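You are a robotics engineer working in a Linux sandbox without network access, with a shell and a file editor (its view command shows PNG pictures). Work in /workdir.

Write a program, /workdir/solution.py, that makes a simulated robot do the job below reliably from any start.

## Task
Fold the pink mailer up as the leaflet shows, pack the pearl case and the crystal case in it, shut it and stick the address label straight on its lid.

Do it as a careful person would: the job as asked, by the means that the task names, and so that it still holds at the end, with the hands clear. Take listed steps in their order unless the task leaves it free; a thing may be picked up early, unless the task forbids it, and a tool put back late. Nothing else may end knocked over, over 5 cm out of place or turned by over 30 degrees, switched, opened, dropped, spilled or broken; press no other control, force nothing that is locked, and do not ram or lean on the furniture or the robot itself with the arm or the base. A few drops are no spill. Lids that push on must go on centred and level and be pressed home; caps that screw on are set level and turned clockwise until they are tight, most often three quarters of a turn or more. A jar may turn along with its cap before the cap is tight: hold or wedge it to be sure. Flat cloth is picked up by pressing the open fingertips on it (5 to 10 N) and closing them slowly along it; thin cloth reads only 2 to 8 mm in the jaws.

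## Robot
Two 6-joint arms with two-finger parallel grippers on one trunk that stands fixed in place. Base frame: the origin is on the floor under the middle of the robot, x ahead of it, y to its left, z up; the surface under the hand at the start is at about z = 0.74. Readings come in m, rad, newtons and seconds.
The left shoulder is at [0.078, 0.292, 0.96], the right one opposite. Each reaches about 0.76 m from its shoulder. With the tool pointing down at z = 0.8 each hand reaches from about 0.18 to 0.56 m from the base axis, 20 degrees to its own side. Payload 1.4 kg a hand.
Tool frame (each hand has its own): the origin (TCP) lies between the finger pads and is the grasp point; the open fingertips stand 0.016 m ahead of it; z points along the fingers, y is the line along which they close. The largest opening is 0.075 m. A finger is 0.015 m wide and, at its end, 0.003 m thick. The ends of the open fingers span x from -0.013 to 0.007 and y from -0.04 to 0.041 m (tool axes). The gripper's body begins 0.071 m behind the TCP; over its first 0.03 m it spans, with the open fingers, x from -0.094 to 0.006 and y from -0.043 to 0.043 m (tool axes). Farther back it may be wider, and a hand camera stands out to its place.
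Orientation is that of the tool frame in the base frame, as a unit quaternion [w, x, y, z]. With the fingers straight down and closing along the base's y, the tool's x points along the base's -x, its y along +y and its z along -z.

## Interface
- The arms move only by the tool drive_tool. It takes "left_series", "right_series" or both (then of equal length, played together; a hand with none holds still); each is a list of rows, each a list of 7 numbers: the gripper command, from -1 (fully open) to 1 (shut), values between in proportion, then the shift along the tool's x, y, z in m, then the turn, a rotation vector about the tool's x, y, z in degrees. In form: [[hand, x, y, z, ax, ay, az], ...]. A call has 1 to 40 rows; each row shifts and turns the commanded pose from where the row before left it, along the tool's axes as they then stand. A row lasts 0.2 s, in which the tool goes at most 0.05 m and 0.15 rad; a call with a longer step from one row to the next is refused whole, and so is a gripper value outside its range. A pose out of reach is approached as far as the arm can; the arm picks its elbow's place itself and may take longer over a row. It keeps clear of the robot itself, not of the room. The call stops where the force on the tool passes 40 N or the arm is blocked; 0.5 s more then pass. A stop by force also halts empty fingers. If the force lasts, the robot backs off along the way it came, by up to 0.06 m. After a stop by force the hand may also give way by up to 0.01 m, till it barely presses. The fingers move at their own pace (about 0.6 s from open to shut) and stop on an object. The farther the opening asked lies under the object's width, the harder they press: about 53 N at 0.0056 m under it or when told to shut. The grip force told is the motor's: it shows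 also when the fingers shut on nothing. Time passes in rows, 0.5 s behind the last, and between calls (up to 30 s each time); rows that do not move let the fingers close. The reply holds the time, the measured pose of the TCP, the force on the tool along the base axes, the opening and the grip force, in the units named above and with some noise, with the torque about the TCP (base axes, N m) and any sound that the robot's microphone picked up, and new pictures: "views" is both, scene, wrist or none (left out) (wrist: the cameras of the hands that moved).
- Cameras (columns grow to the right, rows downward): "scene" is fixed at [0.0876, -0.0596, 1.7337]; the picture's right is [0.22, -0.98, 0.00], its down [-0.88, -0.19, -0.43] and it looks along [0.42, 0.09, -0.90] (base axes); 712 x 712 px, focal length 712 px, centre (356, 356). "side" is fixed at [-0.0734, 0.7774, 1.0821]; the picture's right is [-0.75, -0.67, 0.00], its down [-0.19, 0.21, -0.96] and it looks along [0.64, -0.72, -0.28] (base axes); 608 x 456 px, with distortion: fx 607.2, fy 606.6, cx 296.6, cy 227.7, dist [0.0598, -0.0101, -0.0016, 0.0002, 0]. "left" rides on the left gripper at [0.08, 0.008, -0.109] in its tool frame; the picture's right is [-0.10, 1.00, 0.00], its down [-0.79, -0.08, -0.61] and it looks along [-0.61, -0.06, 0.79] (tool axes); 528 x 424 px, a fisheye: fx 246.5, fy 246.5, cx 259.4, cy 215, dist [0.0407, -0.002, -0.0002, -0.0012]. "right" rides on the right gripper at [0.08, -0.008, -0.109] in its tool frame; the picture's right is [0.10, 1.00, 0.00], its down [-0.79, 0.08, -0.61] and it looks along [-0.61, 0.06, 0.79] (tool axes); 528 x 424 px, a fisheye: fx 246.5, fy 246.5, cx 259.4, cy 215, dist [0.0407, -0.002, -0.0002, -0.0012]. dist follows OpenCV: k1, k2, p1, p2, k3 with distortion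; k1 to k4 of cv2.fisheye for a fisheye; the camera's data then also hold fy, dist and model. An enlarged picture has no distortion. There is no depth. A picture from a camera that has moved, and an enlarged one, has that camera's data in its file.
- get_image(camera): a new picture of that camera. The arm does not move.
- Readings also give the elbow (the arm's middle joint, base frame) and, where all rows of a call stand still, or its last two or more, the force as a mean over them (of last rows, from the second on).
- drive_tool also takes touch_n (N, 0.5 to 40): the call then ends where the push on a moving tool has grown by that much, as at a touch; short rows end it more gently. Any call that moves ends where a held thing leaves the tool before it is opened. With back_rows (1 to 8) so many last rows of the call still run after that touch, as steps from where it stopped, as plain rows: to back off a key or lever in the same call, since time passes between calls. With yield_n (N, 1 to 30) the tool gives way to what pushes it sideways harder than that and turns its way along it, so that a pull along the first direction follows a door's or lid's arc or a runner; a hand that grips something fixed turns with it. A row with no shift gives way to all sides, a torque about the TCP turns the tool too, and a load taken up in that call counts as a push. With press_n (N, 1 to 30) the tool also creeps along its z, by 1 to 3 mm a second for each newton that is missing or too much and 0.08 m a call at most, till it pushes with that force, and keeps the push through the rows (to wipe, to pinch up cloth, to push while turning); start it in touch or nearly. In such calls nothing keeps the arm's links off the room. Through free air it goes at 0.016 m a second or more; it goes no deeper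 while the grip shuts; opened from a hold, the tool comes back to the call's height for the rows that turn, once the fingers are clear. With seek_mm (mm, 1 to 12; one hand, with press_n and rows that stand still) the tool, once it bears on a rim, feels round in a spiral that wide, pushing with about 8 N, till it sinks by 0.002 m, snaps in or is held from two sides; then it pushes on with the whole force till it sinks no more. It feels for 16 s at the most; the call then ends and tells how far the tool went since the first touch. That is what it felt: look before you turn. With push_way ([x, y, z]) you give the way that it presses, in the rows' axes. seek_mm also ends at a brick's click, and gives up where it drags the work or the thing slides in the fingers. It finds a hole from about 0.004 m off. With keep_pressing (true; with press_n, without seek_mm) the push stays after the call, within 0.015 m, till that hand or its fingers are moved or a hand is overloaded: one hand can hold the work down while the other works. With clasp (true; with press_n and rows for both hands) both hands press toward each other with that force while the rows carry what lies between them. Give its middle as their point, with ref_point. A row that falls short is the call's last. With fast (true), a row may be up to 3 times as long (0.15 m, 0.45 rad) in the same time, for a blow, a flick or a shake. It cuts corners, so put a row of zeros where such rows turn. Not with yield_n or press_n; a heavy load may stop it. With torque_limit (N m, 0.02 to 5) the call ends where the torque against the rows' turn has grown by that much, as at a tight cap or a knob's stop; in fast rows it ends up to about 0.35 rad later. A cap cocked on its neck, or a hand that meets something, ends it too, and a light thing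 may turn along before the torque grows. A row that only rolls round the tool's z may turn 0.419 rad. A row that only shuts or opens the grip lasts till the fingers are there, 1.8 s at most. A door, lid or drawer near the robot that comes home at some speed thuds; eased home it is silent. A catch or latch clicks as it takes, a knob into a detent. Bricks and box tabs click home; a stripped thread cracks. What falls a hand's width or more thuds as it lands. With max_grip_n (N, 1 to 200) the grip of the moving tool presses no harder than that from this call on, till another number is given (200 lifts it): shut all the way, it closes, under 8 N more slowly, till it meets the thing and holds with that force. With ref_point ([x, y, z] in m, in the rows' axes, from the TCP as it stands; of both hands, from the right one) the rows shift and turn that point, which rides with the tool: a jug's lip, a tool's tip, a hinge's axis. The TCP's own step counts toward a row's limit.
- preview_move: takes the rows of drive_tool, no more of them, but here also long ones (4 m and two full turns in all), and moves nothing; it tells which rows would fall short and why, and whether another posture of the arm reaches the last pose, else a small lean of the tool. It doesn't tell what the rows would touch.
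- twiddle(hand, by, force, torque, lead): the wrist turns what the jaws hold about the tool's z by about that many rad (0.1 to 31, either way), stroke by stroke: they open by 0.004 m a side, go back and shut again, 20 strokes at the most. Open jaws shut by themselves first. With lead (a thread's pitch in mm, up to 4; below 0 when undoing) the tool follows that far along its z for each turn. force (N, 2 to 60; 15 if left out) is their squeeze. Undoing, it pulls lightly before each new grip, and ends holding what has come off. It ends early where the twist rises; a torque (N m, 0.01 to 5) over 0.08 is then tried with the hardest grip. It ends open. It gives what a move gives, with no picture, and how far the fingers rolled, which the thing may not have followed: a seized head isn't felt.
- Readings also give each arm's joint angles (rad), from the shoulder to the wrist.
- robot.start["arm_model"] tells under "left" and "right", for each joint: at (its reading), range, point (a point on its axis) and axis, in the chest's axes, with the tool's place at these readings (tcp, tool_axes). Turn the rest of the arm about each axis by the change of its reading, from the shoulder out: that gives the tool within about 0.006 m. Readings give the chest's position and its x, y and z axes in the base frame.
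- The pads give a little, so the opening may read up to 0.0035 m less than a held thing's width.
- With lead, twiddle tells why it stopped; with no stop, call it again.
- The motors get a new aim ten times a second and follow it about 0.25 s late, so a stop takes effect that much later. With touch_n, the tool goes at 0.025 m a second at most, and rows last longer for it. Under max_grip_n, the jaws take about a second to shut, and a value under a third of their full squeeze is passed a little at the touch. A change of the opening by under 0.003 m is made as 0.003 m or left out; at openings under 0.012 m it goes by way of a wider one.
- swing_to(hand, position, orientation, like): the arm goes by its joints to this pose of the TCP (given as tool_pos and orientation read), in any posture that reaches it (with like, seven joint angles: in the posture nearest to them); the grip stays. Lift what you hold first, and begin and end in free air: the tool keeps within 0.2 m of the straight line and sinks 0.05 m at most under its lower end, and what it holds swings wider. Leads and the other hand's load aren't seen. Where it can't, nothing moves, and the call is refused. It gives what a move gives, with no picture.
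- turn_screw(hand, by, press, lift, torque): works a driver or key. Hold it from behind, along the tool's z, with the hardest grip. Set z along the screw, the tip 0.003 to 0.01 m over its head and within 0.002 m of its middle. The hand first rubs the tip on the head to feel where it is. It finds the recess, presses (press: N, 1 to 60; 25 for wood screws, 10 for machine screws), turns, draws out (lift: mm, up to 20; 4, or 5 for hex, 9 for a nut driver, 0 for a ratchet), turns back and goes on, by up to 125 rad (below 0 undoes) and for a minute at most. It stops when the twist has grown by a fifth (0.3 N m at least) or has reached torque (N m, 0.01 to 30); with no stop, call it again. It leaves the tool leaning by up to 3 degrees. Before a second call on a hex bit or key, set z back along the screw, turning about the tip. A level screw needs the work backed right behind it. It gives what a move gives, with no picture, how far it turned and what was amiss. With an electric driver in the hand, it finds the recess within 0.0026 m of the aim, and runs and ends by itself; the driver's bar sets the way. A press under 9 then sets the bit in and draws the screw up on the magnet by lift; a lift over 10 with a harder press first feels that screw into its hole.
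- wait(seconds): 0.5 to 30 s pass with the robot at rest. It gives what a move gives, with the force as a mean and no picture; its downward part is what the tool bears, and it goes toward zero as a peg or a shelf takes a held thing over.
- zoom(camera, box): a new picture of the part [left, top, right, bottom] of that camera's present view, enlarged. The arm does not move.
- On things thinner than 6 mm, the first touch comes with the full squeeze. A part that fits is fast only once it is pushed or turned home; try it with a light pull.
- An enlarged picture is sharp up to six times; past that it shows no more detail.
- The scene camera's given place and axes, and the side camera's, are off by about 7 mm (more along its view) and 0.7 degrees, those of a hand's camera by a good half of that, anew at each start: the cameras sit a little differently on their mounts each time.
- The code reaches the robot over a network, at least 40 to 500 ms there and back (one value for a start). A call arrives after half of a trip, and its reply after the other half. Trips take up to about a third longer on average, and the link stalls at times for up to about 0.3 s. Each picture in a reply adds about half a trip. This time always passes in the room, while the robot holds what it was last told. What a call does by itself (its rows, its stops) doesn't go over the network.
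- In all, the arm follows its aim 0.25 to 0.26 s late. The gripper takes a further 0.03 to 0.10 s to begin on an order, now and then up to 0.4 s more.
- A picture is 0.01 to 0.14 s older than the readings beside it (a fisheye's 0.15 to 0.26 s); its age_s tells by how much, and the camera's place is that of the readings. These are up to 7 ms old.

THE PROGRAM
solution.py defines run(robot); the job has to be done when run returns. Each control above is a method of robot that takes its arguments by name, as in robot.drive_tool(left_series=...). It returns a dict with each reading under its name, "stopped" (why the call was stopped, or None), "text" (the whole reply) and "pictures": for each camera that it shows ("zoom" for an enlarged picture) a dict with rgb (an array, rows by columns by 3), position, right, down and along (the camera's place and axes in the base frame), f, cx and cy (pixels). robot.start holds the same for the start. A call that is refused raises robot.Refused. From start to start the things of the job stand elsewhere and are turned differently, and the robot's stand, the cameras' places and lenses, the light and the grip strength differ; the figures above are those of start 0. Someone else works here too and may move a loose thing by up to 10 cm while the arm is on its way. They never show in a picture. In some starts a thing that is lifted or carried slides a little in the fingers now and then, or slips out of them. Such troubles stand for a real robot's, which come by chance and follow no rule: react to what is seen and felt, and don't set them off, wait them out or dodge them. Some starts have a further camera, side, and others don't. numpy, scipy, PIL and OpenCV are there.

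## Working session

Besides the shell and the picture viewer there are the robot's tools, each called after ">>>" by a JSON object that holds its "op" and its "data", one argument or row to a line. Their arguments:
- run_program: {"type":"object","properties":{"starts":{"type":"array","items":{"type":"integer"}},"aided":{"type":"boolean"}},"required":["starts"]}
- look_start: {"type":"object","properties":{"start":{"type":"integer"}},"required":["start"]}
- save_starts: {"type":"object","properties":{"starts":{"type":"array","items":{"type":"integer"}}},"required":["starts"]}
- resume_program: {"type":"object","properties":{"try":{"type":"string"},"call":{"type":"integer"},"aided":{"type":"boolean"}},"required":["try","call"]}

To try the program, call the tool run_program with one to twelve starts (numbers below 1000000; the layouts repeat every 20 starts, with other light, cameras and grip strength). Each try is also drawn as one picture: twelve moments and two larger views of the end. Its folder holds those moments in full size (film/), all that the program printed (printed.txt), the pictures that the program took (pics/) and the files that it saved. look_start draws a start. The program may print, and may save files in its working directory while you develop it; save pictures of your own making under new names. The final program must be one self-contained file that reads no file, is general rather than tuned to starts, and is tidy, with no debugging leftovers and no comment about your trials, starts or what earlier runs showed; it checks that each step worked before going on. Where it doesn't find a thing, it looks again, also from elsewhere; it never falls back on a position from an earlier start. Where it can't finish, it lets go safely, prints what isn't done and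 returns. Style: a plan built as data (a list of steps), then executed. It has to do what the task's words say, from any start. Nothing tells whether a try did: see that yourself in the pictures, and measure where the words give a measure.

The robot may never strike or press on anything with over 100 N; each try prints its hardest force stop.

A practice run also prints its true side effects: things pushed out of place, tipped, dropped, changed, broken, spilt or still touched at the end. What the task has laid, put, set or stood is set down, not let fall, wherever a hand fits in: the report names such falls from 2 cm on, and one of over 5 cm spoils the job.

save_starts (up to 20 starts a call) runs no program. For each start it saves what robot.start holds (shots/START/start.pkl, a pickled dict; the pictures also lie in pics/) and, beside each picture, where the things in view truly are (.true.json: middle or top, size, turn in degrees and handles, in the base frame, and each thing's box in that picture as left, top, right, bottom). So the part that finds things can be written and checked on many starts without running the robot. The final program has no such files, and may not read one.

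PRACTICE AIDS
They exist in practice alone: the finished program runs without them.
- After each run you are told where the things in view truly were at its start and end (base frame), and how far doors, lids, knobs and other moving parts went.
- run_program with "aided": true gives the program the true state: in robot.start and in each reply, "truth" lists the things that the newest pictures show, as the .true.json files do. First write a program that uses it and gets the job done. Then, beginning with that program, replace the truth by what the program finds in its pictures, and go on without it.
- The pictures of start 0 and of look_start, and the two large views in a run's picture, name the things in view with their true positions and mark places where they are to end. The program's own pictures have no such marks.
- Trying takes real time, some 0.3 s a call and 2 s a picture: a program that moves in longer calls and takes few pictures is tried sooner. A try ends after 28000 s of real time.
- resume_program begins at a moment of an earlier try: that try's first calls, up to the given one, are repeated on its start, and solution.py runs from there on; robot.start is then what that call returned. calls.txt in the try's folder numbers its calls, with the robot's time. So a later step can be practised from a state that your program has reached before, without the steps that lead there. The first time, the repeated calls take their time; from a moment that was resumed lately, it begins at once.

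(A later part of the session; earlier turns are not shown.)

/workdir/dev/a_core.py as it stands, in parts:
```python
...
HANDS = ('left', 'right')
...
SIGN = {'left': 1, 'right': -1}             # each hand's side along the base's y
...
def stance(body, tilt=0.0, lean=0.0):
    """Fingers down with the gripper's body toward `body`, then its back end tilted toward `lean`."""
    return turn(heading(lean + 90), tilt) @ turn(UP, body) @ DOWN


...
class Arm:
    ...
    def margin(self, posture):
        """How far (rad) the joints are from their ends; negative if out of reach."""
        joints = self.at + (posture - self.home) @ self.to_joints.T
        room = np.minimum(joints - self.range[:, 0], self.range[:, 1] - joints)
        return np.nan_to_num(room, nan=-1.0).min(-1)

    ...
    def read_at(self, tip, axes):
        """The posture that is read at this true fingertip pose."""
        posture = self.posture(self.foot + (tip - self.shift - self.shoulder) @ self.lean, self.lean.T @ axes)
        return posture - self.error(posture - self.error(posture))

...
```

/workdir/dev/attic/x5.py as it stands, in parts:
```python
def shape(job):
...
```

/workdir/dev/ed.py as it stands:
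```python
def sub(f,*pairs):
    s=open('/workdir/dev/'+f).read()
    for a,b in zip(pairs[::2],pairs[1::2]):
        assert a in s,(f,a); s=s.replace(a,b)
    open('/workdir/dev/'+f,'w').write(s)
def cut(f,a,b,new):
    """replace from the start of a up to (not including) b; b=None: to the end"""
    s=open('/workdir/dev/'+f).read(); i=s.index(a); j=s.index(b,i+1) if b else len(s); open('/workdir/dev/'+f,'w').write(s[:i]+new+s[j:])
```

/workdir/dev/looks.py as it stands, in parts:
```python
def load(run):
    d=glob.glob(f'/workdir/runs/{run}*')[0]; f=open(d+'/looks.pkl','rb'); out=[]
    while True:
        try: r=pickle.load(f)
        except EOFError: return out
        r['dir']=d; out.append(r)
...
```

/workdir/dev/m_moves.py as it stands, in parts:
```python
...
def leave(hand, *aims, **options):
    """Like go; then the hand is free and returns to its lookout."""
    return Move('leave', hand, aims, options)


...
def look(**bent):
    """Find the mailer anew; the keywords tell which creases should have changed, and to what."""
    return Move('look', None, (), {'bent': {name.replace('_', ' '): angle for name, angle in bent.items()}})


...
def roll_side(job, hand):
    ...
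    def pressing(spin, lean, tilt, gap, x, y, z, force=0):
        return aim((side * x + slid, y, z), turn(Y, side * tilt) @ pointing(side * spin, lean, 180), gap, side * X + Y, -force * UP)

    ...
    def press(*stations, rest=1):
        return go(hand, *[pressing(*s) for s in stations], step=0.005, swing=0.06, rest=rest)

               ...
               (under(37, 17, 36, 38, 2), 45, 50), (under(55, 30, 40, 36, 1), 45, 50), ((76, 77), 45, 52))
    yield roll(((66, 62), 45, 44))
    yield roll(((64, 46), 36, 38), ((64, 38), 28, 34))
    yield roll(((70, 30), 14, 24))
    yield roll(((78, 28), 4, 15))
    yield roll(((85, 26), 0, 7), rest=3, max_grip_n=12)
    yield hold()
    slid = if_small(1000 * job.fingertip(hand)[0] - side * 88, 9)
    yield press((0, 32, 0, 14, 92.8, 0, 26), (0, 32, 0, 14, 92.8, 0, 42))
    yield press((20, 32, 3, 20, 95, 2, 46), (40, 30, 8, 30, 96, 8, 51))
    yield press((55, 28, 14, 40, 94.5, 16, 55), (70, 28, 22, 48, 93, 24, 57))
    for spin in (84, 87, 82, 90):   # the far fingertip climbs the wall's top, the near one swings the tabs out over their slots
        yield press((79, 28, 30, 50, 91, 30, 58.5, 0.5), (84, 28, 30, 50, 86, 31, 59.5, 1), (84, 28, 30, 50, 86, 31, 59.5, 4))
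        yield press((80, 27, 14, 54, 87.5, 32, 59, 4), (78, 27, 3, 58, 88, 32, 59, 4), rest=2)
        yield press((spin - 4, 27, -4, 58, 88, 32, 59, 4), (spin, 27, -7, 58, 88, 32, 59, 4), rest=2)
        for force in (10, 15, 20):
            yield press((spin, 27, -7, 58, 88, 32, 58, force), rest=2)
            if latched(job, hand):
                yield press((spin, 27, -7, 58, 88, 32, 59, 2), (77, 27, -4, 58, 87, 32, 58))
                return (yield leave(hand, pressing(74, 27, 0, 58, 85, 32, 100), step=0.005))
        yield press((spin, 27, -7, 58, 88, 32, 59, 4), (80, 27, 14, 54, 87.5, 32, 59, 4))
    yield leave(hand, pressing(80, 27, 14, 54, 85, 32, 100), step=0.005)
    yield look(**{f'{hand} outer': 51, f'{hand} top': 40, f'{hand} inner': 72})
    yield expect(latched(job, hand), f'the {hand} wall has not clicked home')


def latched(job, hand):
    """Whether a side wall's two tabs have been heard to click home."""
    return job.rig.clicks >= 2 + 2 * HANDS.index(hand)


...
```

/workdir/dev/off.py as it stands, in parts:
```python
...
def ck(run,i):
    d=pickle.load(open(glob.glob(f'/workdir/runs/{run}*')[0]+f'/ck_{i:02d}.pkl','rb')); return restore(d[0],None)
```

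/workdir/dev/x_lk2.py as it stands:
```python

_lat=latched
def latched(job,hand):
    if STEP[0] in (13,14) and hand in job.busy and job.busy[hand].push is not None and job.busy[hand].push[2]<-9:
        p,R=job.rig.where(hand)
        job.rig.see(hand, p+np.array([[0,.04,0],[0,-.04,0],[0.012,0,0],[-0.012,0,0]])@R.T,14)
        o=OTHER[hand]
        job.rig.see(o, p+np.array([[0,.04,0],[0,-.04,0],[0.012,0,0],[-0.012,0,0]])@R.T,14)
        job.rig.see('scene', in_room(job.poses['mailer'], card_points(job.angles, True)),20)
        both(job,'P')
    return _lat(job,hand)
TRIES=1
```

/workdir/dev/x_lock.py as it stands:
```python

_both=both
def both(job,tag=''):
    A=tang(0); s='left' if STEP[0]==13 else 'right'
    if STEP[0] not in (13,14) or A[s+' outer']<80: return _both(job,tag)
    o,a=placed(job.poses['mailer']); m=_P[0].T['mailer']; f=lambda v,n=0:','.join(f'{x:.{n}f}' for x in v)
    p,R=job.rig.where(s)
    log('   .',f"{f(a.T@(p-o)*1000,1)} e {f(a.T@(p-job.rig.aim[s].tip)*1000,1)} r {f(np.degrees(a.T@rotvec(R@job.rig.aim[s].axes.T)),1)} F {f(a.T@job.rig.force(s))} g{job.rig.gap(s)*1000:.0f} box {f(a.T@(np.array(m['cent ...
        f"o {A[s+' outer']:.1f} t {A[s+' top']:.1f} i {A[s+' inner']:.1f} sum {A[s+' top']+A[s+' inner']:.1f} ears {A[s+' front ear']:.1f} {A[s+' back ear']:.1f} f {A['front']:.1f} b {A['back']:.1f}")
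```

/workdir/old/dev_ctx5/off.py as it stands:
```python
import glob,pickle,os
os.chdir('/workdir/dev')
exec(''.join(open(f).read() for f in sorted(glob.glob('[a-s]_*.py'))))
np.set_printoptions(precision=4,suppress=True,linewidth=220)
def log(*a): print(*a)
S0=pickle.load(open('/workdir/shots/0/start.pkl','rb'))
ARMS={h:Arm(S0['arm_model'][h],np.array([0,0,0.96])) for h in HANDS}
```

View /workdir/view/m.png

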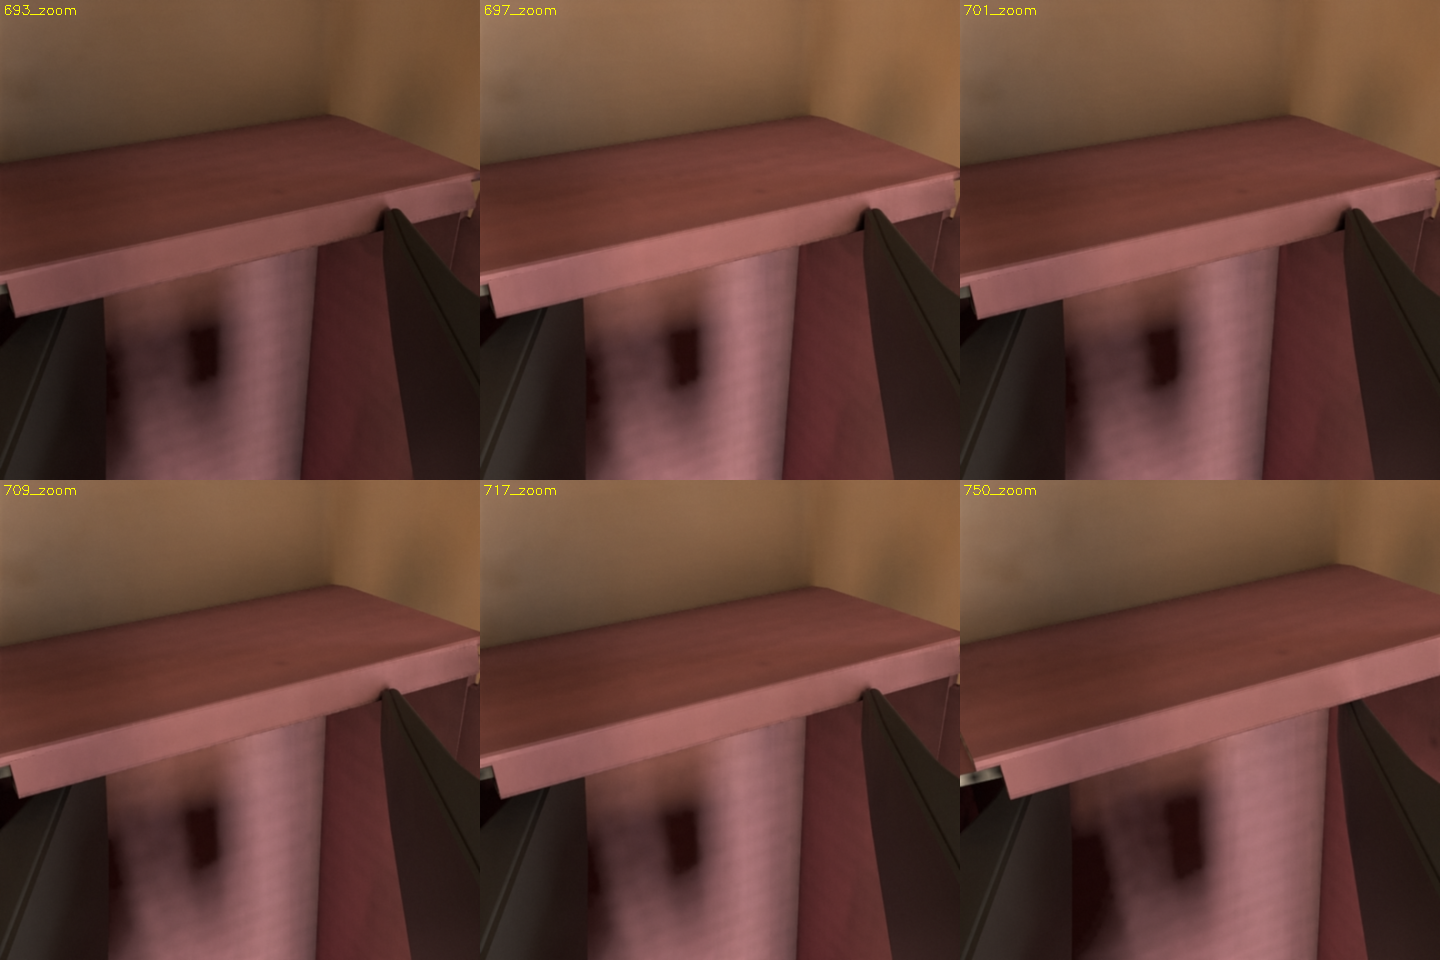

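```bash
cd /workdir/dev; python3 - <<'E'
import sys; sys.path.insert(0,'/workdir/dev')
from ed import *
cut('m_moves.py',"""    yield press((0, 32, 0, 14, 92.8, 0, 26)""","""    yield look(**{f'{hand} outer': 51""","""    yield press((0, 32, 0, 14, 92.8, 0, 26), (0, 32, 0, 14, 92.8, 3, 42))
    yield press((20, 32, 3, 20, 95, 8, 46), (40, 30, 8, 30, 96, 16, 51))
    yield press((55, 28, 14, 40, 94.5, 25, 55), (70, 28, 22, 48, 93, 33, 57))
    for spin in (84, 87, 82, 90):   # the far fingertip climbs the wall's top, the near one swings the tabs out over their slots
        yield press((79, 28, 30, 50, 91, 39, 58.5, 0.5), (84, 28, 30, 50, 86, 40, 59.5, 1), (84, 28, 30, 50, 86, 40, 59.5, 4))
        yield press((80, 27, 14, 54, 87.5, 41, 59, 4), (78, 27, 3, 58, 88, 41, 59, 4), rest=2)
        yield press((spin - 4, 27, -4, 58, 88, 41, 59, 4), (spin, 27, -7, 58, 88, 41, 59, 4), rest=2)
        for force in (10, 15, 20):
            yield press((spin, 27, -7, 58, 88, 41, 58, force), rest=2)
            if latched(job, hand):
                yield press((spin, 27, -7, 58, 88, 41, 59, 2), (77, 27, -4, 58, 87, 41, 58))
                return (yield leave(hand, pressing(74, 27, 0, 58, 85, 36, 100), step=0.005))
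        yield press((spin, 27, -7, 58, 88, 41, 59, 4), (80, 27, 14, 54, 87.5, 41, 59, 4))
    yield leave(hand, pressing(80, 27, 14, 54, 85, 36, 100), step=0.005)
""")
E
sed -n '/^def roll_side/,/^def latched/p' m_moves.py | tail -22; sed -i '/o=OTHER/,/job.rig.see(.scene/d' x_lk2.py; ./bld -r 077_start37 13 -s 15 x_lock.py x_lk2.py
```

```text
    yield roll(((85, 26), 0, 7), rest=3, max_grip_n=12)
    yield hold()
    slid = if_small(1000 * job.fingertip(hand)[0] - side * 88, 9)
    yield press((0, 32, 0, 14, 92.8, 0, 26), (0, 32, 0, 14, 92.8, 3, 42))
    yield press((20, 32, 3, 20, 95, 8, 46), (40, 30, 8, 30, 96, 16, 51))
    yield press((55, 28, 14, 40, 94.5, 25, 55), (70, 28, 22, 48, 93, 33, 57))
    for spin in (84, 87, 82, 90):   # the far fingertip climbs the wall's top, the near one swings the tabs out over their slots
        yield press((79, 28, 30, 50, 91, 39, 58.5, 0.5), (84, 28, 30, 50, 86, 40, 59.5, 1), (84, 28, 30, 50, 86, 40, 59.5, 4))
        yield press((80, 27, 14, 54, 87.5, 41, 59, 4), (78, 27, 3, 58, 88, 41, 59, 4), rest=2)
        yield press((spin - 4, 27, -4, 58, 88, 41, 59, 4), (spin, 27, -7, 58, 88, 41, 59, 4), rest=2)
        for force in (10, 15, 20):
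            yield press((spin, 27, -7, 58, 88, 41, 58, force), rest=2)
            if latched(job, hand):
                yield press((spin, 27, -7, 58, 88, 41, 59, 2), (77, 27, -4, 58, 87, 41, 58))
                return (yield leave(hand, pressing(74, 27, 0, 58, 85, 36, 100), step=0.005))
        yield press((spin, 27, -7, 58, 88, 41, 59, 4), (80, 27, 14, 54, 87.5, 41, 59, 4))
    yield leave(hand, pressing(80, 27, 14, 54, 85, 36, 100), step=0.005)
    yield look(**{f'{hand} outer': 51, f'{hand} top': 40, f'{hand} inner': 72})
    yield expect(latched(job, hand), f'the {hand} wall has not clicked home')


def latched(job, hand):
resume: try 077_start37 call 593
built 155339
```

>>> {"op": "resume_program", "data": {
  "try": "077_start37",
  "call": 593,
  "aided": true
}}

```text
start 37: the program ran to its end; ended at 1627 s after 112 calls; force stops 0; side effects: none; picture: runs/079_start37/film.png
truly, at the start (base frame, m): pink mailer middle [0.264, -0.122, 0.741], turned -91.0 degrees; pearl case middle [0.214, 0.246, 0.748], turned 99.0 degrees; pink mailer inside top [0.268, -0.122, 0.742], turned -91.0 degrees; crystal case middle [0.357, 0.294, 0.748], turned 142.0 degrees; address label middle [0.384, -0.335, 0.815], turned -86.0 degrees; pink mailer back wall middle [0.343, -0.123, 0.741], turned to -0.0 degrees (shut 90.0, open 0.0); pink mailer lid middle [0.421, -0.124, 0.741], turned to -0.0 degrees (shut 90.0, open 0.0); pink mailer right back ear middle [0.341, -0.235, 0.741], turned to 0.0 degrees (shut 90.0, open 0.0); pink mailer right lid wing middle [0.422, -0.226, 0.741], turned to 0.0 degrees (shut 90.0, open 0.0); pink mailer right outer wall middle [0.263, -0.242, 0.741], turned to -0.0 degrees (shut 90.0, open 0.0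); pink mailer left inner wall middle [0.266, 0.057, 0.741], turned to 0.0 degrees (shut 90.0, open 0.0); label feeder middle [0.426, -0.332, 0.777], turned -86.0 degrees; pink mailer tuck flap middle [0.496, -0.124, 0.741], turned to -0.0 degrees (shut 90.0, open 0.0); pink mailer right wall top middle [0.262, -0.272, 0.741], turned to 0.0 degrees (shut 90.0, open 0.0); pink mailer left wall top middle [0.265, 0.027, 0.741], turned to 0.0 degrees (shut 90.0, open 0.0); pink mailer left back ear middle [0.343, -0.011, 0.741], turned to 0.0 degrees (shut 90.0, open 0.0)
truly, at the end (base frame, m): pink mailer middle [0.372, 0.102, 0.741], turned -88.0 degrees; pearl case middle [0.25, 0.45, 0.748], turned -80.0 degrees; pink mailer inside top [0.376, 0.102, 0.742], turned -88.0 degrees; crystal case middle [0.351, 0.4, 0.748], turned 100.0 degrees; address label middle [0.384, -0.335, 0.815], turned -86.0 degrees; pink mailer right lid wing middle [0.429, 0.001, 0.848], turned to -0.6 degrees (shut 90.0, open 0.0); pink mailer left lid wing middle [0.424, 0.206, 0.848], turned to -1.2 degrees (shut 90.0, open 0.0); pink mailer left wall top middle [0.369, 0.191, 0.796], turned to 82.9 degrees (shut 90.0, open 0.0); pink mailer right wall top middle [0.374, 0.013, 0.796], turned to 82.6 degrees (shut 90.0, open 0.0); pink mailer left front ear middle [0.34, 0.19, 0.767], turned to 89.6 degrees (shut 90.0, open 0.0); pink mailer left outer wall middle [0.369, 0.194, 0.769], turned to 89.5 degrees (shut 90.0, open 0.0); pink mailer right outer wall middle [0.374, 0.01, 0.769], turned to 89.5 degrees (shut 90.0, open 0.0); pink mailer left inner wall middle [0.37, 0.188, 0.77], turned to 96.2 degrees (shut 90.0, open 0.0); pink mailer right back ear middle [0.404, 0.013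, 0.767], turned to 89.5 degrees (shut 90.0, open 0.0); pink mailer right inner wall middle [0.374, 0.016, 0.77], turned to 96.5 degrees (shut 90.0, open 0.0); label feeder middle [0.426, -0.332, 0.777], turned -86.0 degrees
truly, parts that move: pink mailer back wall turns from 90 (shut) to 0 (open) degrees: -0 at the start, -0 to 91.2 on the way, 89.4 at the end; pink mailer lid turns from 90 (shut) to 0 (open) degrees: -0 at the start, -1.4 to 0.1 on the way, -1.3 at the end; pink mailer right back ear turns from 90 (shut) to 0 (open) degrees: 0 at the start, 0 to 106.1 on the way, 89.5 at the end; pink mailer right lid wing turns from 90 (shut) to 0 (open) degrees: 0 at the start, -0.7 to 0 on the way, -0.6 at the end; pink mailer right outer wall turns from 90 (shut) to 0 (open) degrees: -0 at the start, -0 to 90.5 on the way, 89.5 at the end; pink mailer left inner wall turns from 90 (shut) to 0 (open) degrees: 0 at the start, 0 to 133 on the way, 96.2 at the end; pink mailer tuck flap turns from 90 (shut) to 0 (open) degrees: -0 at the start, -0 to 0.3 on the way, 0.2 at the end; pink mailer right wall top turns from 90 (shut) to 0 (open) degrees: 0 at the start, 0 to 84 on the way, 82.6 at the end
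```

```bash
cd /workdir/dev; W=170 ./seg 079_start37 622 760 | grep -v '!!' | awk '!s[substr($0,8)]++' | head -50; ls ../runs/079_start37/pics | grep png | tail -22 | tr '\n' ' '
```

```text
[623] . -83.3,1.0,40.4 e 1.1,-2.0,-1.6 r -0.3,-0.3,-0.1 F 1,-1,-2 g14 box 0.9,1.0,3.0 1.2 o 89.8 t 43.0 i 119.6 sum 162.6 ears 89.5 90.0 f 80.0 b 91.2
[624] . -83.3,6.5,47.2 e -0.8,-1.2,-0.6 r -0.3,0.1,0.3 F 1,-1,-1 g30 box -0.0,3.0,3.0 -0.8 o 89.0 t 38.7 i 113.7 sum 152.4 ears 89.3 90.0 f 80.0 b 91.2
[625] . -81.9,12.1,49.6 e -1.9,-1.0,-0.7 r -0.1,0.2,0.7 F 1,1,-1 g48 box -2.0,6.1,3.0 -1.8 o 89.7 t 42.0 i 107.2 sum 149.2 ears 89.5 90.0 f 80.0 b 91.2
[626] . -81.6,15.6,46.6 e -5.1,-2.5,-4.1 r -0.9,0.6,1.5 F 1,2,2 g49 box -3.0,9.1,1.0 -3.8 o 89.2 t 46.6 i 108.9 sum 155.5 ears 89.7 90.0 f 80.0 b 91.2
[627] . -81.0,12.7,43.8 e -1.1,-3.0,-2.6 r -0.8,-0.1,0.0 F -1,1,2 g58 box -3.0,8.1,1.0 -3.8 o 90.3 t 51.0 i 113.7 sum 164.7 ears 89.8 90.0 f 80.0 b 91.2
[628] . -83.5,14.5,42.9 e 1.6,-0.8,-2.7 r 0.1,-1.7,1.0 F 1,-0,3 g58 box -3.0,9.1,1.0 -3.8 o 90.5 t 55.4 i 122.8 sum 178.2 ears 90.0 90.1 f 80.0 b 91.2
[629] . -84.8,13.5,40.0 e 0.4,-1.8,-4.7 r 0.0,-0.9,0.7 F 1,1,12 g58 box -3.0,9.1,1.0 -3.8 o 90.4 t 59.4 i 120.2 sum 179.6 ears 90.0 89.9 f 80.0 b 91.2
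[630] . -84.8,13.5,40.0 e 0.4,-1.8,-4.7 r 0.0,-0.9,0.7 F 1,1,12 g58 box -3.0,9.1,1.0 -3.8 o 90.4 t 60.3 i 119.3 sum 179.6 ears 90.0 89.8 f 80.0 b 91.2
[631] . -85.9,12.7,38.1 e -0.7,-2.6,-6.6 r 0.2,-0.4,0.7 F 1,-0,20 g58 box -3.0,9.1,1.0 -3.8 o 90.2 t 67.2 i 112.8 sum 180.0 ears 89.6 89.6 f 80.0 b 91.2
[632] . -85.9,12.7,38.1 e -0.7,-2.6,-6.6 r 0.2,-0.4,0.7 F 1,-0,20 g58 box -3.0,9.1,1.0 -3.8 o 90.1 t 67.9 i 112.1 sum 180.0 ears 89.6 89.6 f 80.0 b 91.2
[633] . -88.1,10.6,35.4 e -2.9,-4.7,-9.2 r -0.3,0.2,0.7 F 2,-2,25 g59 box -3.0,9.1,1.0 -3.8 o 90.1 t 72.4 i 107.8 sum 180.2 ears 89.5 89.6 f 80.0 b 91.2
[634] . -88.1,10.6,35.4 e -2.9,-4.7,-9.2 r -0.3,0.2,0.7 F 2,-2,25 g59 box -3.0,9.1,1.0 -3.8 o 90.1 t 75.7 i 104.5 sum 180.2 ears 89.6 89.6 f 80.0 b 91.2
[635] . -80.0,13.5,44.7 e -1.4,-3.8,-3.7 r -0.6,0.4,-0.3 F 1,-0,3 g54 box -3.0,8.1,1.0 -2.8 o 89.7 t 73.8 i 105.2 sum 179.0 ears 89.5 89.5 f 80.0 b 91.2
[636] . -80.3,13.3,46.7 e -3.8,-4.8,-4.0 r -0.9,0.5,0.5 F -1,0,6 g51 box -3.0,8.1,1.0 -3.8 o 88.2 t 58.8 i 92.6 sum 151.4 ears 89.1 89.5 f 80.0 b 91.2
[637] . -80.9,11.5,43.3 e -1.0,-4.3,-3.2 r -1.0,0.0,-0.1 F -0,-0,3 g59 box -3.0,7.1,1.0 -2.8 o 88.8 t 63.7 i 100.2 sum 163.9 ears 89.3 89.5 f 80.0 b 91.2
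[638] . -83.3,13.5,41.9 e 3.3,-1.7,-3.8 r -0.4,-1.6,0.5 F 1,0,3 g58 box -3.0,9.1,1.0 -3.8 o 89.9 t 71.7 i 108.4 sum 180.1 ears 89.6 89.5 f 80.0 b 91.2
[639] . -83.6,11.6,38.7 e 3.1,-3.6,-6.1 r -0.6,-1.3,0.4 F 2,1,10 g59 box -3.0,9.1,1.0 -3.8 o 89.7 t 81.1 i 99.3 sum 180.4 ears 89.5 89.5 f 80.0 b 91.2
[640] . -83.6,11.6,38.7 e 3.1,-3.6,-6.1 r -0.6,-1.3,0.4 F 2,1,10 g59 box -3.0,9.1,1.0 -3.8 o 89.7 t 81.7 i 98.7 sum 180.4 ears 89.5 89.5 f 80.0 b 91.2
[641] . -85.0,11.1,37.1 e 1.7,-4.1,-7.7 r -0.4,-1.2,0.4 F 3,1,17 g59 box -3.0,9.1,1.0 -3.8 o 89.7 t 84.0 i 96.5 sum 180.5 ears 89.5 89.5 f 80.0 b 91.2
[643] . -80.9,14.5,44.3 e -1.0,-1.3,-0.5 r -0.2,0.5,-0.2 F -0,1,-1 g58 box -3.9,10.1,2.0 -4.8 o 89.5 t 82.7 i 96.5 sum 179.2 ears 89.5 89.5 f 80.0 b 91.2
[644] . -77.1,10.1,86.7 e -1.5,-1.1,-0.6 r -0.0,0.3,-0.1 F -0,-0,-1 g58 box -3.9,10.1,2.0 -4.8 o 89.5 t 82.7 i 96.5 sum 179.2 ears 89.5 89.5 f 80.0 b 91.2
[647] . -251.1,-37.2,199.9 e -0.6,-0.6,-0.1 r -0.1,0.2,-0.1 F 0,-0,-0 g75 box -3.9,11.1,2.0 -4.8 o 89.5 t 82.7 i 96.5 sum 179.2 ears 89.5 89.5 f 87.6 b 90.8
[648] . -251.0,-37.1,199.9 e -0.5,-0.5,-0.1 r -0.1,0.2,-0.1 F 0,-0,-0 g75 box -3.9,11.1,1.0 -4.8 o 89.5 t 82.7 i 96.5 sum 179.2 ears 89.5 89.5 f 87.6 b 90.8
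[654] look 368,5,-94 d8,4,-4 e-3,-0,0.3 q0.79 f=89 b=90 lfe=90 lo=90 lt=90/83 li=90/96 rbe=94
[654] === step 14 lock the right side wall cpu 9
[654] room [  0.368   0.005 -93.677] -> [  0.37   0.1  -90.  ] rating 14
[656] gL -0.6,0.7,0.0 q0.84
[657] . l L -42,-53,25 e -0,-0,0 F -0.1,-0.3,1.3 g33  | box -0,3,1 -0 t0 f=88 lbe=90 lfe=90 li=96 lo=90 lt=83 rbe=92
[658] . l L -42,-53,25 e 0,-0,-0 F 0.8,-0.1,-0.5 g2  | box -0,2,1 1 t0 
[659] . l L -43,-53,24 e -1,-0,-1 F -1.3,-1.9,5.4 g2  | box -0,2,1 1 t0 
[660] . l L -134,-60,24 e -1,-1,-1 F 0.7,1.5,6.5 g2  | box -94,-4,2 4 t0 f=89
[661] . l L -42,-54,94 e 0,0,-1 F 0.4,-0.3,-1.4 g24  | box 1,-0,1 0 t0 
[667] look 367,99,-90 d-3,-1,0 e-3,-0,0.3 q0.78 lt=90/83 li=90/96
[669] gL -0.6,2.6,0.0 q0.89
[670] . l L -77,-2,54 e -3,-2,-4 F -0.7,1.7,11.5 g40  | box -0,3,1 -0 t0 
[672] gR 0.7,1.1,0.0 q0.74
[673] . r L -77,-2,54 e -2,-2,-4 F -0.1,0.8,10.5 g40 | R 87,-0,23 e 1,-0,1 F 1.0,-0.8,0.0 g44  | box -0,3,1 -0 t0 rbe=106 rfe=104
[674] . r L -77,-2,54 e -2,-2,-4 F -0.1,0.7,11.6 g40 | R 117,0,68 e 1,0,-2 F -0.2,0.3,-0.1 g44  | box -0,3,1 -0 t0 rbe=92 rfe=98
[677] gR 2.2,-0.9,0.0 q0.77
[678] . r L -77,-2,54 e -2,-2,-4 F 1.0,1.5,11.2 g40 | R 210,-1,7 e -0,-1,-0 F -0.0,-0.1,1.4 g0  | box -0,3,1 -0 t0 
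[679] . 92.4,0.6,62.1 e -1.9,0.6,3.5 r 0.2,0.7,0.2 F 1,1,1 g53 box -1.2,2.9,1.0 -0.3 o 84.2 t 9.7 i 46.7 sum 56.4 ears 97.9 92.4 f 89.2 b 90.1
[680] . 77.7,1.5,53.1 e -3.9,1.5,6.6 r 0.8,1.5,0.3 F 1,-1,1 g44 box -1.2,2.9,1.0 -0.3 o 90.5 t 14.6 i 62.1 sum 76.7 ears 97.9 92.4 f 89.2 b 90.1
[681] . 75.7,3.4,34.6 e -3.3,3.4,4.6 r 0.7,1.0,-0.5 F 0,0,2 g34 box -1.2,2.9,1.0 -0.3 o 90.5 t 10.8 i 116.2 sum 127.0 ears 97.9 92.9 f 89.2 b 90.1
[682] . 78.3,3.3,30.6 e -3.4,3.3,3.5 r 1.0,1.0,-0.2 F -0,-1,1 g24 box -1.2,2.9,1.0 -0.3 o 89.4 t 9.9 i 135.8 sum 145.7 ears 91.3 91.5 f 89.2 b 90.1
[684] . 81.2,3.7,29.9 e -4.3,3.7,2.4 r 0.9,1.1,-0.2 F 0,-0,0 g15 box -2.2,2.9,1.0 -0.3 o 90.5 t 26.9 i 134.6 sum 161.5 ears 90.1 90.1 f 89.2 b 90.1
[685] . 82.2,3.7,29.2 e -6.3,3.7,3.2 r 1.2,1.6,0.0 F 0,-0,3 g13 box -2.2,2.9,1.0 -0.3 o 90.5 t 34.0 i 132.1 sum 166.1 ears 90.1 90.1 f 89.2 b 90.1
[687] . 81.7,2.8,40.6 e -0.7,-0.2,-1.4 r 0.0,0.1,-0.1 F -1,1,-2 g14 box -2.2,2.9,3.0 -0.3 o 89.8 t 37.1 i 124.9 sum 162.0 ears 89.5 89.5 f 89.2 b 90.1
[688] . 83.0,6.0,46.4 e 2.4,-1.6,-1.5 r -0.5,-0.4,-0.0 F -1,-1,-1 g30 box -2.2,2.9,1.0 -0.3 o 88.8 t 32.9 i 120.4 sum 153.3 ears 89.5 89.4 f 89.2 b 90.1
[689] . 80.0,11.6,48.5 e 1.9,-1.5,-1.7 r -0.5,-0.3,-0.5 F -1,-1,1 g48 box -2.2,2.9,1.0 -0.3 o 90.4 t 40.3 i 113.6 sum 153.9 ears 90.0 90.0 f 89.2 b 90.1
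[690] . 74.6,15.7,48.5 e 0.1,-2.3,-2.2 r -1.0,0.7,-0.8 F -1,-1,8 g51 box -2.2,4.9,1.0 1.7 o 90.4 t 44.8 i 106.8 sum 151.6 ears 90.0 90.0 f 89.2 b 90.1
692_zoom.png 694_zoom.png 696_zoom.png 702_zoom.png 704_zoom.png 713_left.png 714_right.png 715_zoom.png 716_zoom.png 719_left.png 727_left.png 728_right.png 729_zoom.png 730_zoom.png 732_left.png 735_right.png 740_right.png 758_zoom.png 766_left.png 767_right.png 768_zoom.png 769_zoom.png 
```

```bash
cd /workdir/dev; W=170 ./seg 079_start37 690 760 | grep -v '!!' | awk '!s[substr($0,8)]++' | head -12; python3 - <<'E'
import cv2,numpy as np
fs=['078_start37/pics/717_zoom.png','079_start37/pics/696_zoom.png','079_start37/pics/704_zoom.png']
ims=[cv2.imread('/workdir/runs/'+f) for f in fs]; print([i.shape for i in ims])
out=[]
for im in ims:
    h,w=im.shape[:2]; c=im[int(h*.4):,:int(w*.6)]; c=(255*(c/255.)**0.55).astype(np.uint8); out.append(cv2.resize(c,(480,480)))
cv2.imwrite('/workdir/view/m.png',np.hstack(out))
E
```

```text
[690] . 74.6,15.7,48.5 e 0.1,-2.3,-2.2 r -1.0,0.7,-0.8 F -1,-1,8 g51 box -2.2,4.9,1.0 1.7 o 90.4 t 44.8 i 106.8 sum 151.6 ears 90.0 90.0 f 89.2 b 90.1
[691] . 75.7,15.6,44.4 e -2.2,-0.1,-2.0 r -0.0,0.8,0.2 F -0,-1,5 g58 box -3.2,4.9,1.0 1.7 o 89.6 t 46.8 i 118.8 sum 165.6 ears 89.5 89.5 f 89.2 b 90.1
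[692] . 77.9,16.4,43.1 e -5.4,1.1,-2.6 r 0.6,2.1,-1.0 F -3,0,5 g59 box -3.2,4.9,1.0 1.7 o 90.5 t 56.5 i 122.9 sum 179.4 ears 90.0 90.0 f 89.2 b 90.1
[693] . 78.0,14.8,38.5 e -5.2,-0.5,-6.1 r 0.1,1.6,-0.5 F -1,-1,13 g59 box -2.2,4.9,1.0 1.7 o 89.9 t 84.0 i 96.5 sum 180.5 ears 89.5 89.5 f 89.2 b 90.1
[695] . 78.5,16.2,43.8 e 0.4,0.4,-1.0 r -0.1,-0.2,0.3 F 1,-1,-0 g58 box -2.2,4.9,1.0 1.7 o 89.5 t 82.7 i 96.5 sum 179.2 ears 89.4 89.4 f 89.2 b 90.1
[696] . 74.0,11.6,85.7 e 0.3,0.4,-1.7 r 0.0,-0.6,0.3 F 1,1,-1 g58 box -2.2,4.9,1.0 1.7 o 89.5 t 82.7 i 96.5 sum 179.2 ears 89.5 89.4 f 89.2 b 90.1
[699] . 250.9,32.7,199.6 e 0.7,1.0,-0.4 r 0.0,-0.1,0.1 F -0,0,-0 g75 box -3.2,4.9,1.0 1.7 o 89.5 t 82.6 i 96.5 sum 179.1 ears 89.5 89.4 f 89.4 b 89.4
[705] look 369,102,-88 d1,3,1 e-3,-0,-0.3 q0.77 b=88 lt=90/83 li=90/96 rfe=90 ro=90 rt=90/83 ri=90/96
[705] END OK
[(528, 528, 3), (528, 528, 3), (528, 528, 3)]
```

View /workdir/view/m.png

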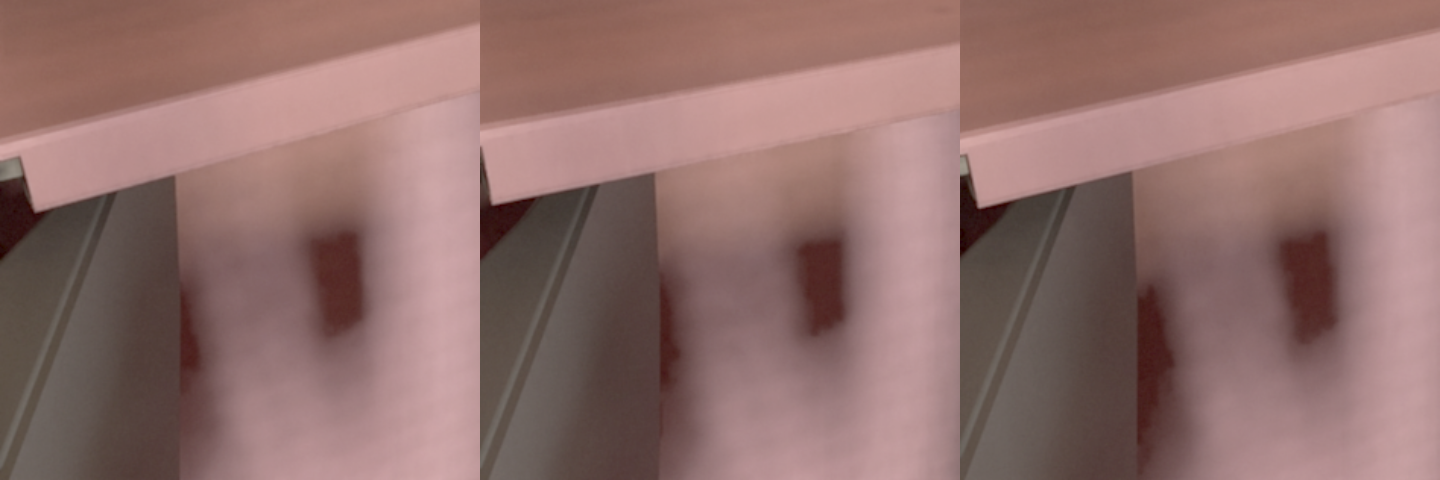

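```bash
cd /workdir/dev; python3 - <<'E'
import glob,pickle
for run in sorted(glob.glob('../runs/07[37]_*')):
    f=open(run+'/looks.pkl','rb'); out=[]; last=None
    try:
        while 1:
            r=pickle.load(f)
            if r['kind']=='look' and 9<=r['step']<=14 and 'front' in r['tangles']:
                s=f"{r['step']}:{r['tangles']['front']:.0f}"+('h' if 'left' in r['busy'] else '')
                if s!=last: out.append(s)
                last=s
    except EOFError: pass
    print(run[8:],' '.join(out))
E
W=170 ./seg 077_start37 455 600 | grep -v '!!' | grep -n "f=\|===" | cut -c1-170 | head -40
```

```text
073_start21 12:89h 13:90h 13:88 13:82
073_start28 
073_start31 12:84h 12:83h 13:84h 13:83 14:87
073_start33 12:84h 13:85h 13:84
073_start36 12:86h 13:87h 13:85
073_start37 
077_start21 12:84h 12:83h 13:84h 13:81 13:82 13:83 13:81
077_start28 12:82h 12:81h 13:82h 13:82 13:83
077_start31 
077_start32 
077_start37 9:11 12:80h 13:80h 13:80 13:82 13:83
077_start38 
8:[478] . r R 41,-56,27 e -1,-0,2 F 0.0,-0.5,-0.6 g2  | box -1,2,2 -0 t0 f=80
24:[505] === step 11 fold the left front ear cpu 116
58:[570] === step 12 lift the back wall cpu 137
71:[593] === step 13 lock the left side wall cpu 139
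```

```bash
cd /workdir/dev; for r in 077_start37 077_start28 077_start21 073_start36 073_start33; do echo $r; awk '/=== step 9 /,/=== step 14 /' ../runs/$r/log.txt | grep -o "^\[[0-9]*\] === step [0-9]*\| f=[0-9/]*\|^\[[0-9]*\]   look\|TROUBLE" | sed 's/^\[[0-9]*\] *//; s/=== step /#/; s/look/L/' | tr '\n' ' ' | cut -c1-420; echo; done; W=170 ./seg 077_start37 470 506 | grep -v '!!'
```

```text
077_start37
#9 L TROUBLE L  f=11 L L L L L L  f=139  f=83 L  f=82 #10 L L  f=80 L L #11 L L L L L #12 L L #13 L L L TROUBLE L  f=77/82 L  f=77/82 TROUBLE L  f=86/82  f=82 L  f=77/82 TROUBLE L  f=78/83 L  f=84 L  f=91 #14 

077_start28
#9  f=141  f=84 L  f=84 #10 L #11  f=82 L #12 L L #13 L L TROUBLE L L TROUBLE L L L #14 

077_start21
#9  f=140  f=84 L  f=85 #10 L #11 L L #12 L L #13 L  f=81 L TROUBLE L L  f=86/82 TROUBLE L L TROUBLE L L L TROUBLE L L TROUBLE 

073_start36
#9  f=142  f=85 L  f=94 #10  f=91  f=85 L  f=87 #11 L #12 L  f=87 L #13 L L L #14 

073_start33
#9  f=141  f=83 L  f=85 #10  f=85 L #11 L #12 L L #13 L  f=87  f=86  f=84 L L #14 

[474] look 331,96,-79 d11,-4,-1 e-2,-1,0.2 q0.81 lbe=92
[474] room [  0.331   0.096 -78.768] -> [  0.32   0.1  -78.  ] rating 7
[476] gR -1.1,0.2,0.0 q0.90
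[477] . r R 42,-56,26 e 0,-0,1 F -0.0,-0.6,0.2 g32  | box -1,2,1 -0 t0 
[478] . r R 41,-56,27 e -1,-0,2 F 0.0,-0.5,-0.6 g2  | box -1,2,2 -0 t0 f=80
[479] . r R 42,-57,25 e 0,-1,-0 F 0.7,-1.9,12.3 g2  | box -1,2,1 -0 t0 
[480] . r R 36,-67,25 e -1,-2,1 F -2.3,0.8,4.8 g2  | box -8,-10,1 1 t0 
[481] . r R 42,-68,94 e -0,-1,0 F -0.4,-0.6,-1.3 g24  | box -3,1,1 0 t0 
[486] look 318,102,-78 d-2,2,-0 e-2,-1,-0.0 q0.80 
[488] gL -1.0,1.3,0.0 q0.91
[489] . l L -41,-57,25 e 1,-1,1 F 0.3,-0.8,0.1 g32  | box -1,2,1 0 t0 
[490] . l L -41,-56,25 e 1,0,1 F 0.7,-0.2,-0.5 g2  | box -1,2,1 0 t0 
[491] . l L -41,-57,25 e 1,-1,0 F -1.9,0.2,9.2 g2  | box -1,2,1 0 t0 
[493] gR 0.6,0.4,0.0 q0.84
[494] . r L -41,-57,25 e 1,-1,0 F 0.1,-1.1,8.0 g2 | R 126,-99,23 e 0,1,0 F 0.3,0.0,0.2 g46  | box -1,2,1 0 t0 
[495] . r L -42,-56,25 e 0,0,0 F -0.3,-0.5,3.4 g2 | R 80,-49,21 e 5,-5,-2 F 1.9,-0.6,1.1 g23  | box -4,4,1 1 t0 rfe=124
[496] . r L -42,-55,25 e -0,1,0 F -0.5,0.1,4.7 g2 | R 72,-51,21 e 5,-2,-2 F 0.9,0.7,-0.5 g12  | box -5,6,1 2 t0 rfe=165
[498] . r L -42,-56,25 e -0,1,0 F -0.2,0.8,2.8 g2 | R 102,-46,72 e 1,0,-1 F 0.6,-0.4,-0.4 g44  | box -5,6,1 2 t0 rfe=98
[499] . l L -41,-68,93 e 1,0,-0 F -1.1,-0.4,-1.5 g24 | R 102,-46,73 e 1,0,-0 F -0.5,0.0,-1.4 g44  | box -3,5,1 1 t0 
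[505] look 320,105,-76 d3,3,2 e-2,-1,0.7 q0.84 rfe=100
[505] === step 11 fold the left front ear cpu 116
[505] room [  0.32    0.105 -76.343] -> [  0.32   0.06 -96.  ] rating 5
```

```bash
cd /workdir/dev; cat off.py; cat > /tmp/t1.py <<'E'
import sys; sys.path.insert(0,'/workdir/dev')
from off import *
job=ck('077_start28',5)
np.set_printoptions(precision=2,suppress=True,linewidth=200)
for h in HANDS:
  arm=job.rig.arms[h]
  for tilt in (0,10):
    for z in (0.92,0.94):
      print(h,tilt,z,[f"{x}:{min(arm.margin(arm.read_at(np.array([x,SIGN[h]*y,z]),stance(0,tilt,180))) for y in (0.15,0.25,0.35)):.2f}" for x in (0.28,0.32,0.35,0.38,0.40,0.42)])
E
python3 /tmp/t1.py; W=170 ./seg 077_start31 40 140 | head -20; W=170 ./seg 077_start38 270 300 | head
```

```text
import glob,pickle,os,json
os.chdir('/workdir/dev')
exec(''.join(open(f).read() for f in sorted(glob.glob('[a-s]_*.py'))+['y_dev.py']))
def log(*a): print(*a)
def shot(L):
    S=pickle.load(open(f'/workdir/shots/{L}/start.pkl','rb')); S['truth']=[t for f in glob.glob(f'/workdir/shots/{L}/pics/*.true.json') for t in json.load(open(f))['things']]
    class R: start=S; Refused=Exception
    _P[0]=Proxy(R); job=Job(_P[0]); job.poses['mailer']=tpose('mailer'); l=job.poses['label']=tpose('address label')
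    for n in CASES: job.poses[n]=tpose(n)
    job.room=Room(list(job.rig.lenses.values()),job.poses['mailer'],Block(l+0.0428*heading(l[2]+90),(0.12,0.118,0.075)))
    return job
def ck(run,i):
    d=pickle.load(open(glob.glob(f'/workdir/runs/{run}*')[0]+f'/ck_{i:02d}.pkl','rb')); return restore(d[0],None)
left 0 0.92 ['0.28:0.39', '0.32:0.36', '0.35:0.33', '0.38:0.28', '0.4:0.24', '0.42:0.19']
left 0 0.94 ['0.28:0.31', '0.32:0.29', '0.35:0.25', '0.38:0.20', '0.4:0.16', '0.42:0.11']
left 10 0.92 ['0.28:0.53', '0.32:0.53', '0.35:0.52', '0.38:0.49', '0.4:0.47', '0.42:0.44']
left 10 0.94 ['0.28:0.45', '0.32:0.45', '0.35:0.44', '0.38:0.41', '0.4:0.39', '0.42:0.36']
right 0 0.92 ['0.28:0.34', '0.32:0.31', '0.35:0.27', '0.38:0.21', '0.4:0.17', '0.42:0.11']
right 0 0.94 ['0.28:0.26', '0.32:0.23', '0.35:0.19', '0.38:0.14', '0.4:0.09', '0.42:0.02']
right 10 0.92 ['0.28:0.49', '0.32:0.48', '0.35:0.46', '0.38:0.43', '0.4:0.41', '0.42:0.37']
right 10 0.94 ['0.28:0.41', '0.32:0.40', '0.35:0.39', '0.38:0.36', '0.4:0.33', '0.42:0.29']
[48] calibration [   0.2932    0.0089 -108.6854] [0.6 1.3 2.5 0.9 1.6 0.8 0.9 1.1 2.  3.1 1.1 1.  1.4] [5, 5] [array([ 0.5, -0.9,  0.4, -0.2, -2.2, -0.9]), array([ 0.2, -
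[49] camera side 227 [-0.0014 -0.0033 -0.0013]
[50] camera scene 335 [ 0.013  -0.0168  0.0038]
[50] === step 1 look round cpu 3
[65] at cryst n12 e-3,-0,-0.5 q0.90
[65] at label n12 e-2,1,0.6 q0.92
[65] at pearl n12 e-4,0,0.4 q0.97
[71] look 293,9,-109 d-0,0,0 e-2,0,0.3 q0.76 
[71] === step 2 loosen the left inner wall cpu 11
[73] gL -0.7,0.7,0.0 q0.55
[77] . l L -173,1,5 e 0,1,-0 F -0.5,-1.1,0.8 g69  | box -0,2,1 -0 t0 
[78] . l L -172,-0,-3 e 0,-0,-4 F -1.8,2.2,22.7 g69  | box -0,2,1 -0 t0 
[79] . l L -172,-1,-3 e 0,-1,-4 F -1.5,2.2,23.9 g67  | box -1,1,1 -0 t0 
[80] . l L -172,-1,-0 e 0,-1,-4 F -1.4,3.4,24.2 g65  | box -1,1,1 -0 t0 li=3 lt=4
[81] . l L -157,-0,11 e 5,-0,-11 F -1.6,-0.3,8.2 g34  | box 0,2,1 -0 t0 li=6
[83] . l L -163,1,6 e 7,1,-7 F 2.6,1.8,7.5 g31  | box 0,2,1 -0 t0 
[84] . l L -174,1,74 e -0,1,-1 F 0.0,-0.3,-1.0 g75  | box 4,2,1 1 t0 
[89] look 292,5,-108 d-1,-4,0 e-2,-0,-0.3 q0.76 li=7
[89] TROUBLE the left inner stands at 7 degrees
[93] look 292,5,-108 d-0,-0,0 e-2,-0,-0.2 q0.74 li=7
[270] . r R 102,74,9 e -2,2,-8 F -4.4,1.7,10.5 g30  | box -0,1,1 0 t0 rbe=9
[272] . r R 106,73,5 e -3,1,-5 F -3.5,2.0,11.2 g30  | box 1,1,1 0 t0 
[273] . r R 117,73,70 e 3,1,-1 F 1.4,-0.7,-0.5 g66  | box -0,1,1 0 t0 
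[278] look 290,1,-89 d-0,-0,-0 e-1,-1,-0.5 q0.89 lbe=99/94 rbe=9
[278] === step 7 fold the right back ear cpu 41
[278] room [  0.29    0.001 -89.459] -> [   0.31    0.   -102.  ] rating 14
[278] drag mailer 5 of 5 [('left', array([0.43, 0.11, 0.74]), array([-1.,  0.,  0.])), ('right', array([ 0.28, -0.09,  0.74]), array([-1.,  0.,  0.]))]
[283] TROUBLE a pose lies out of the left arm's reach
[285] TROUBLE a pose lies out of the left arm's reach
[285] TROUBLE a pose lies out of the left arm's reach
```

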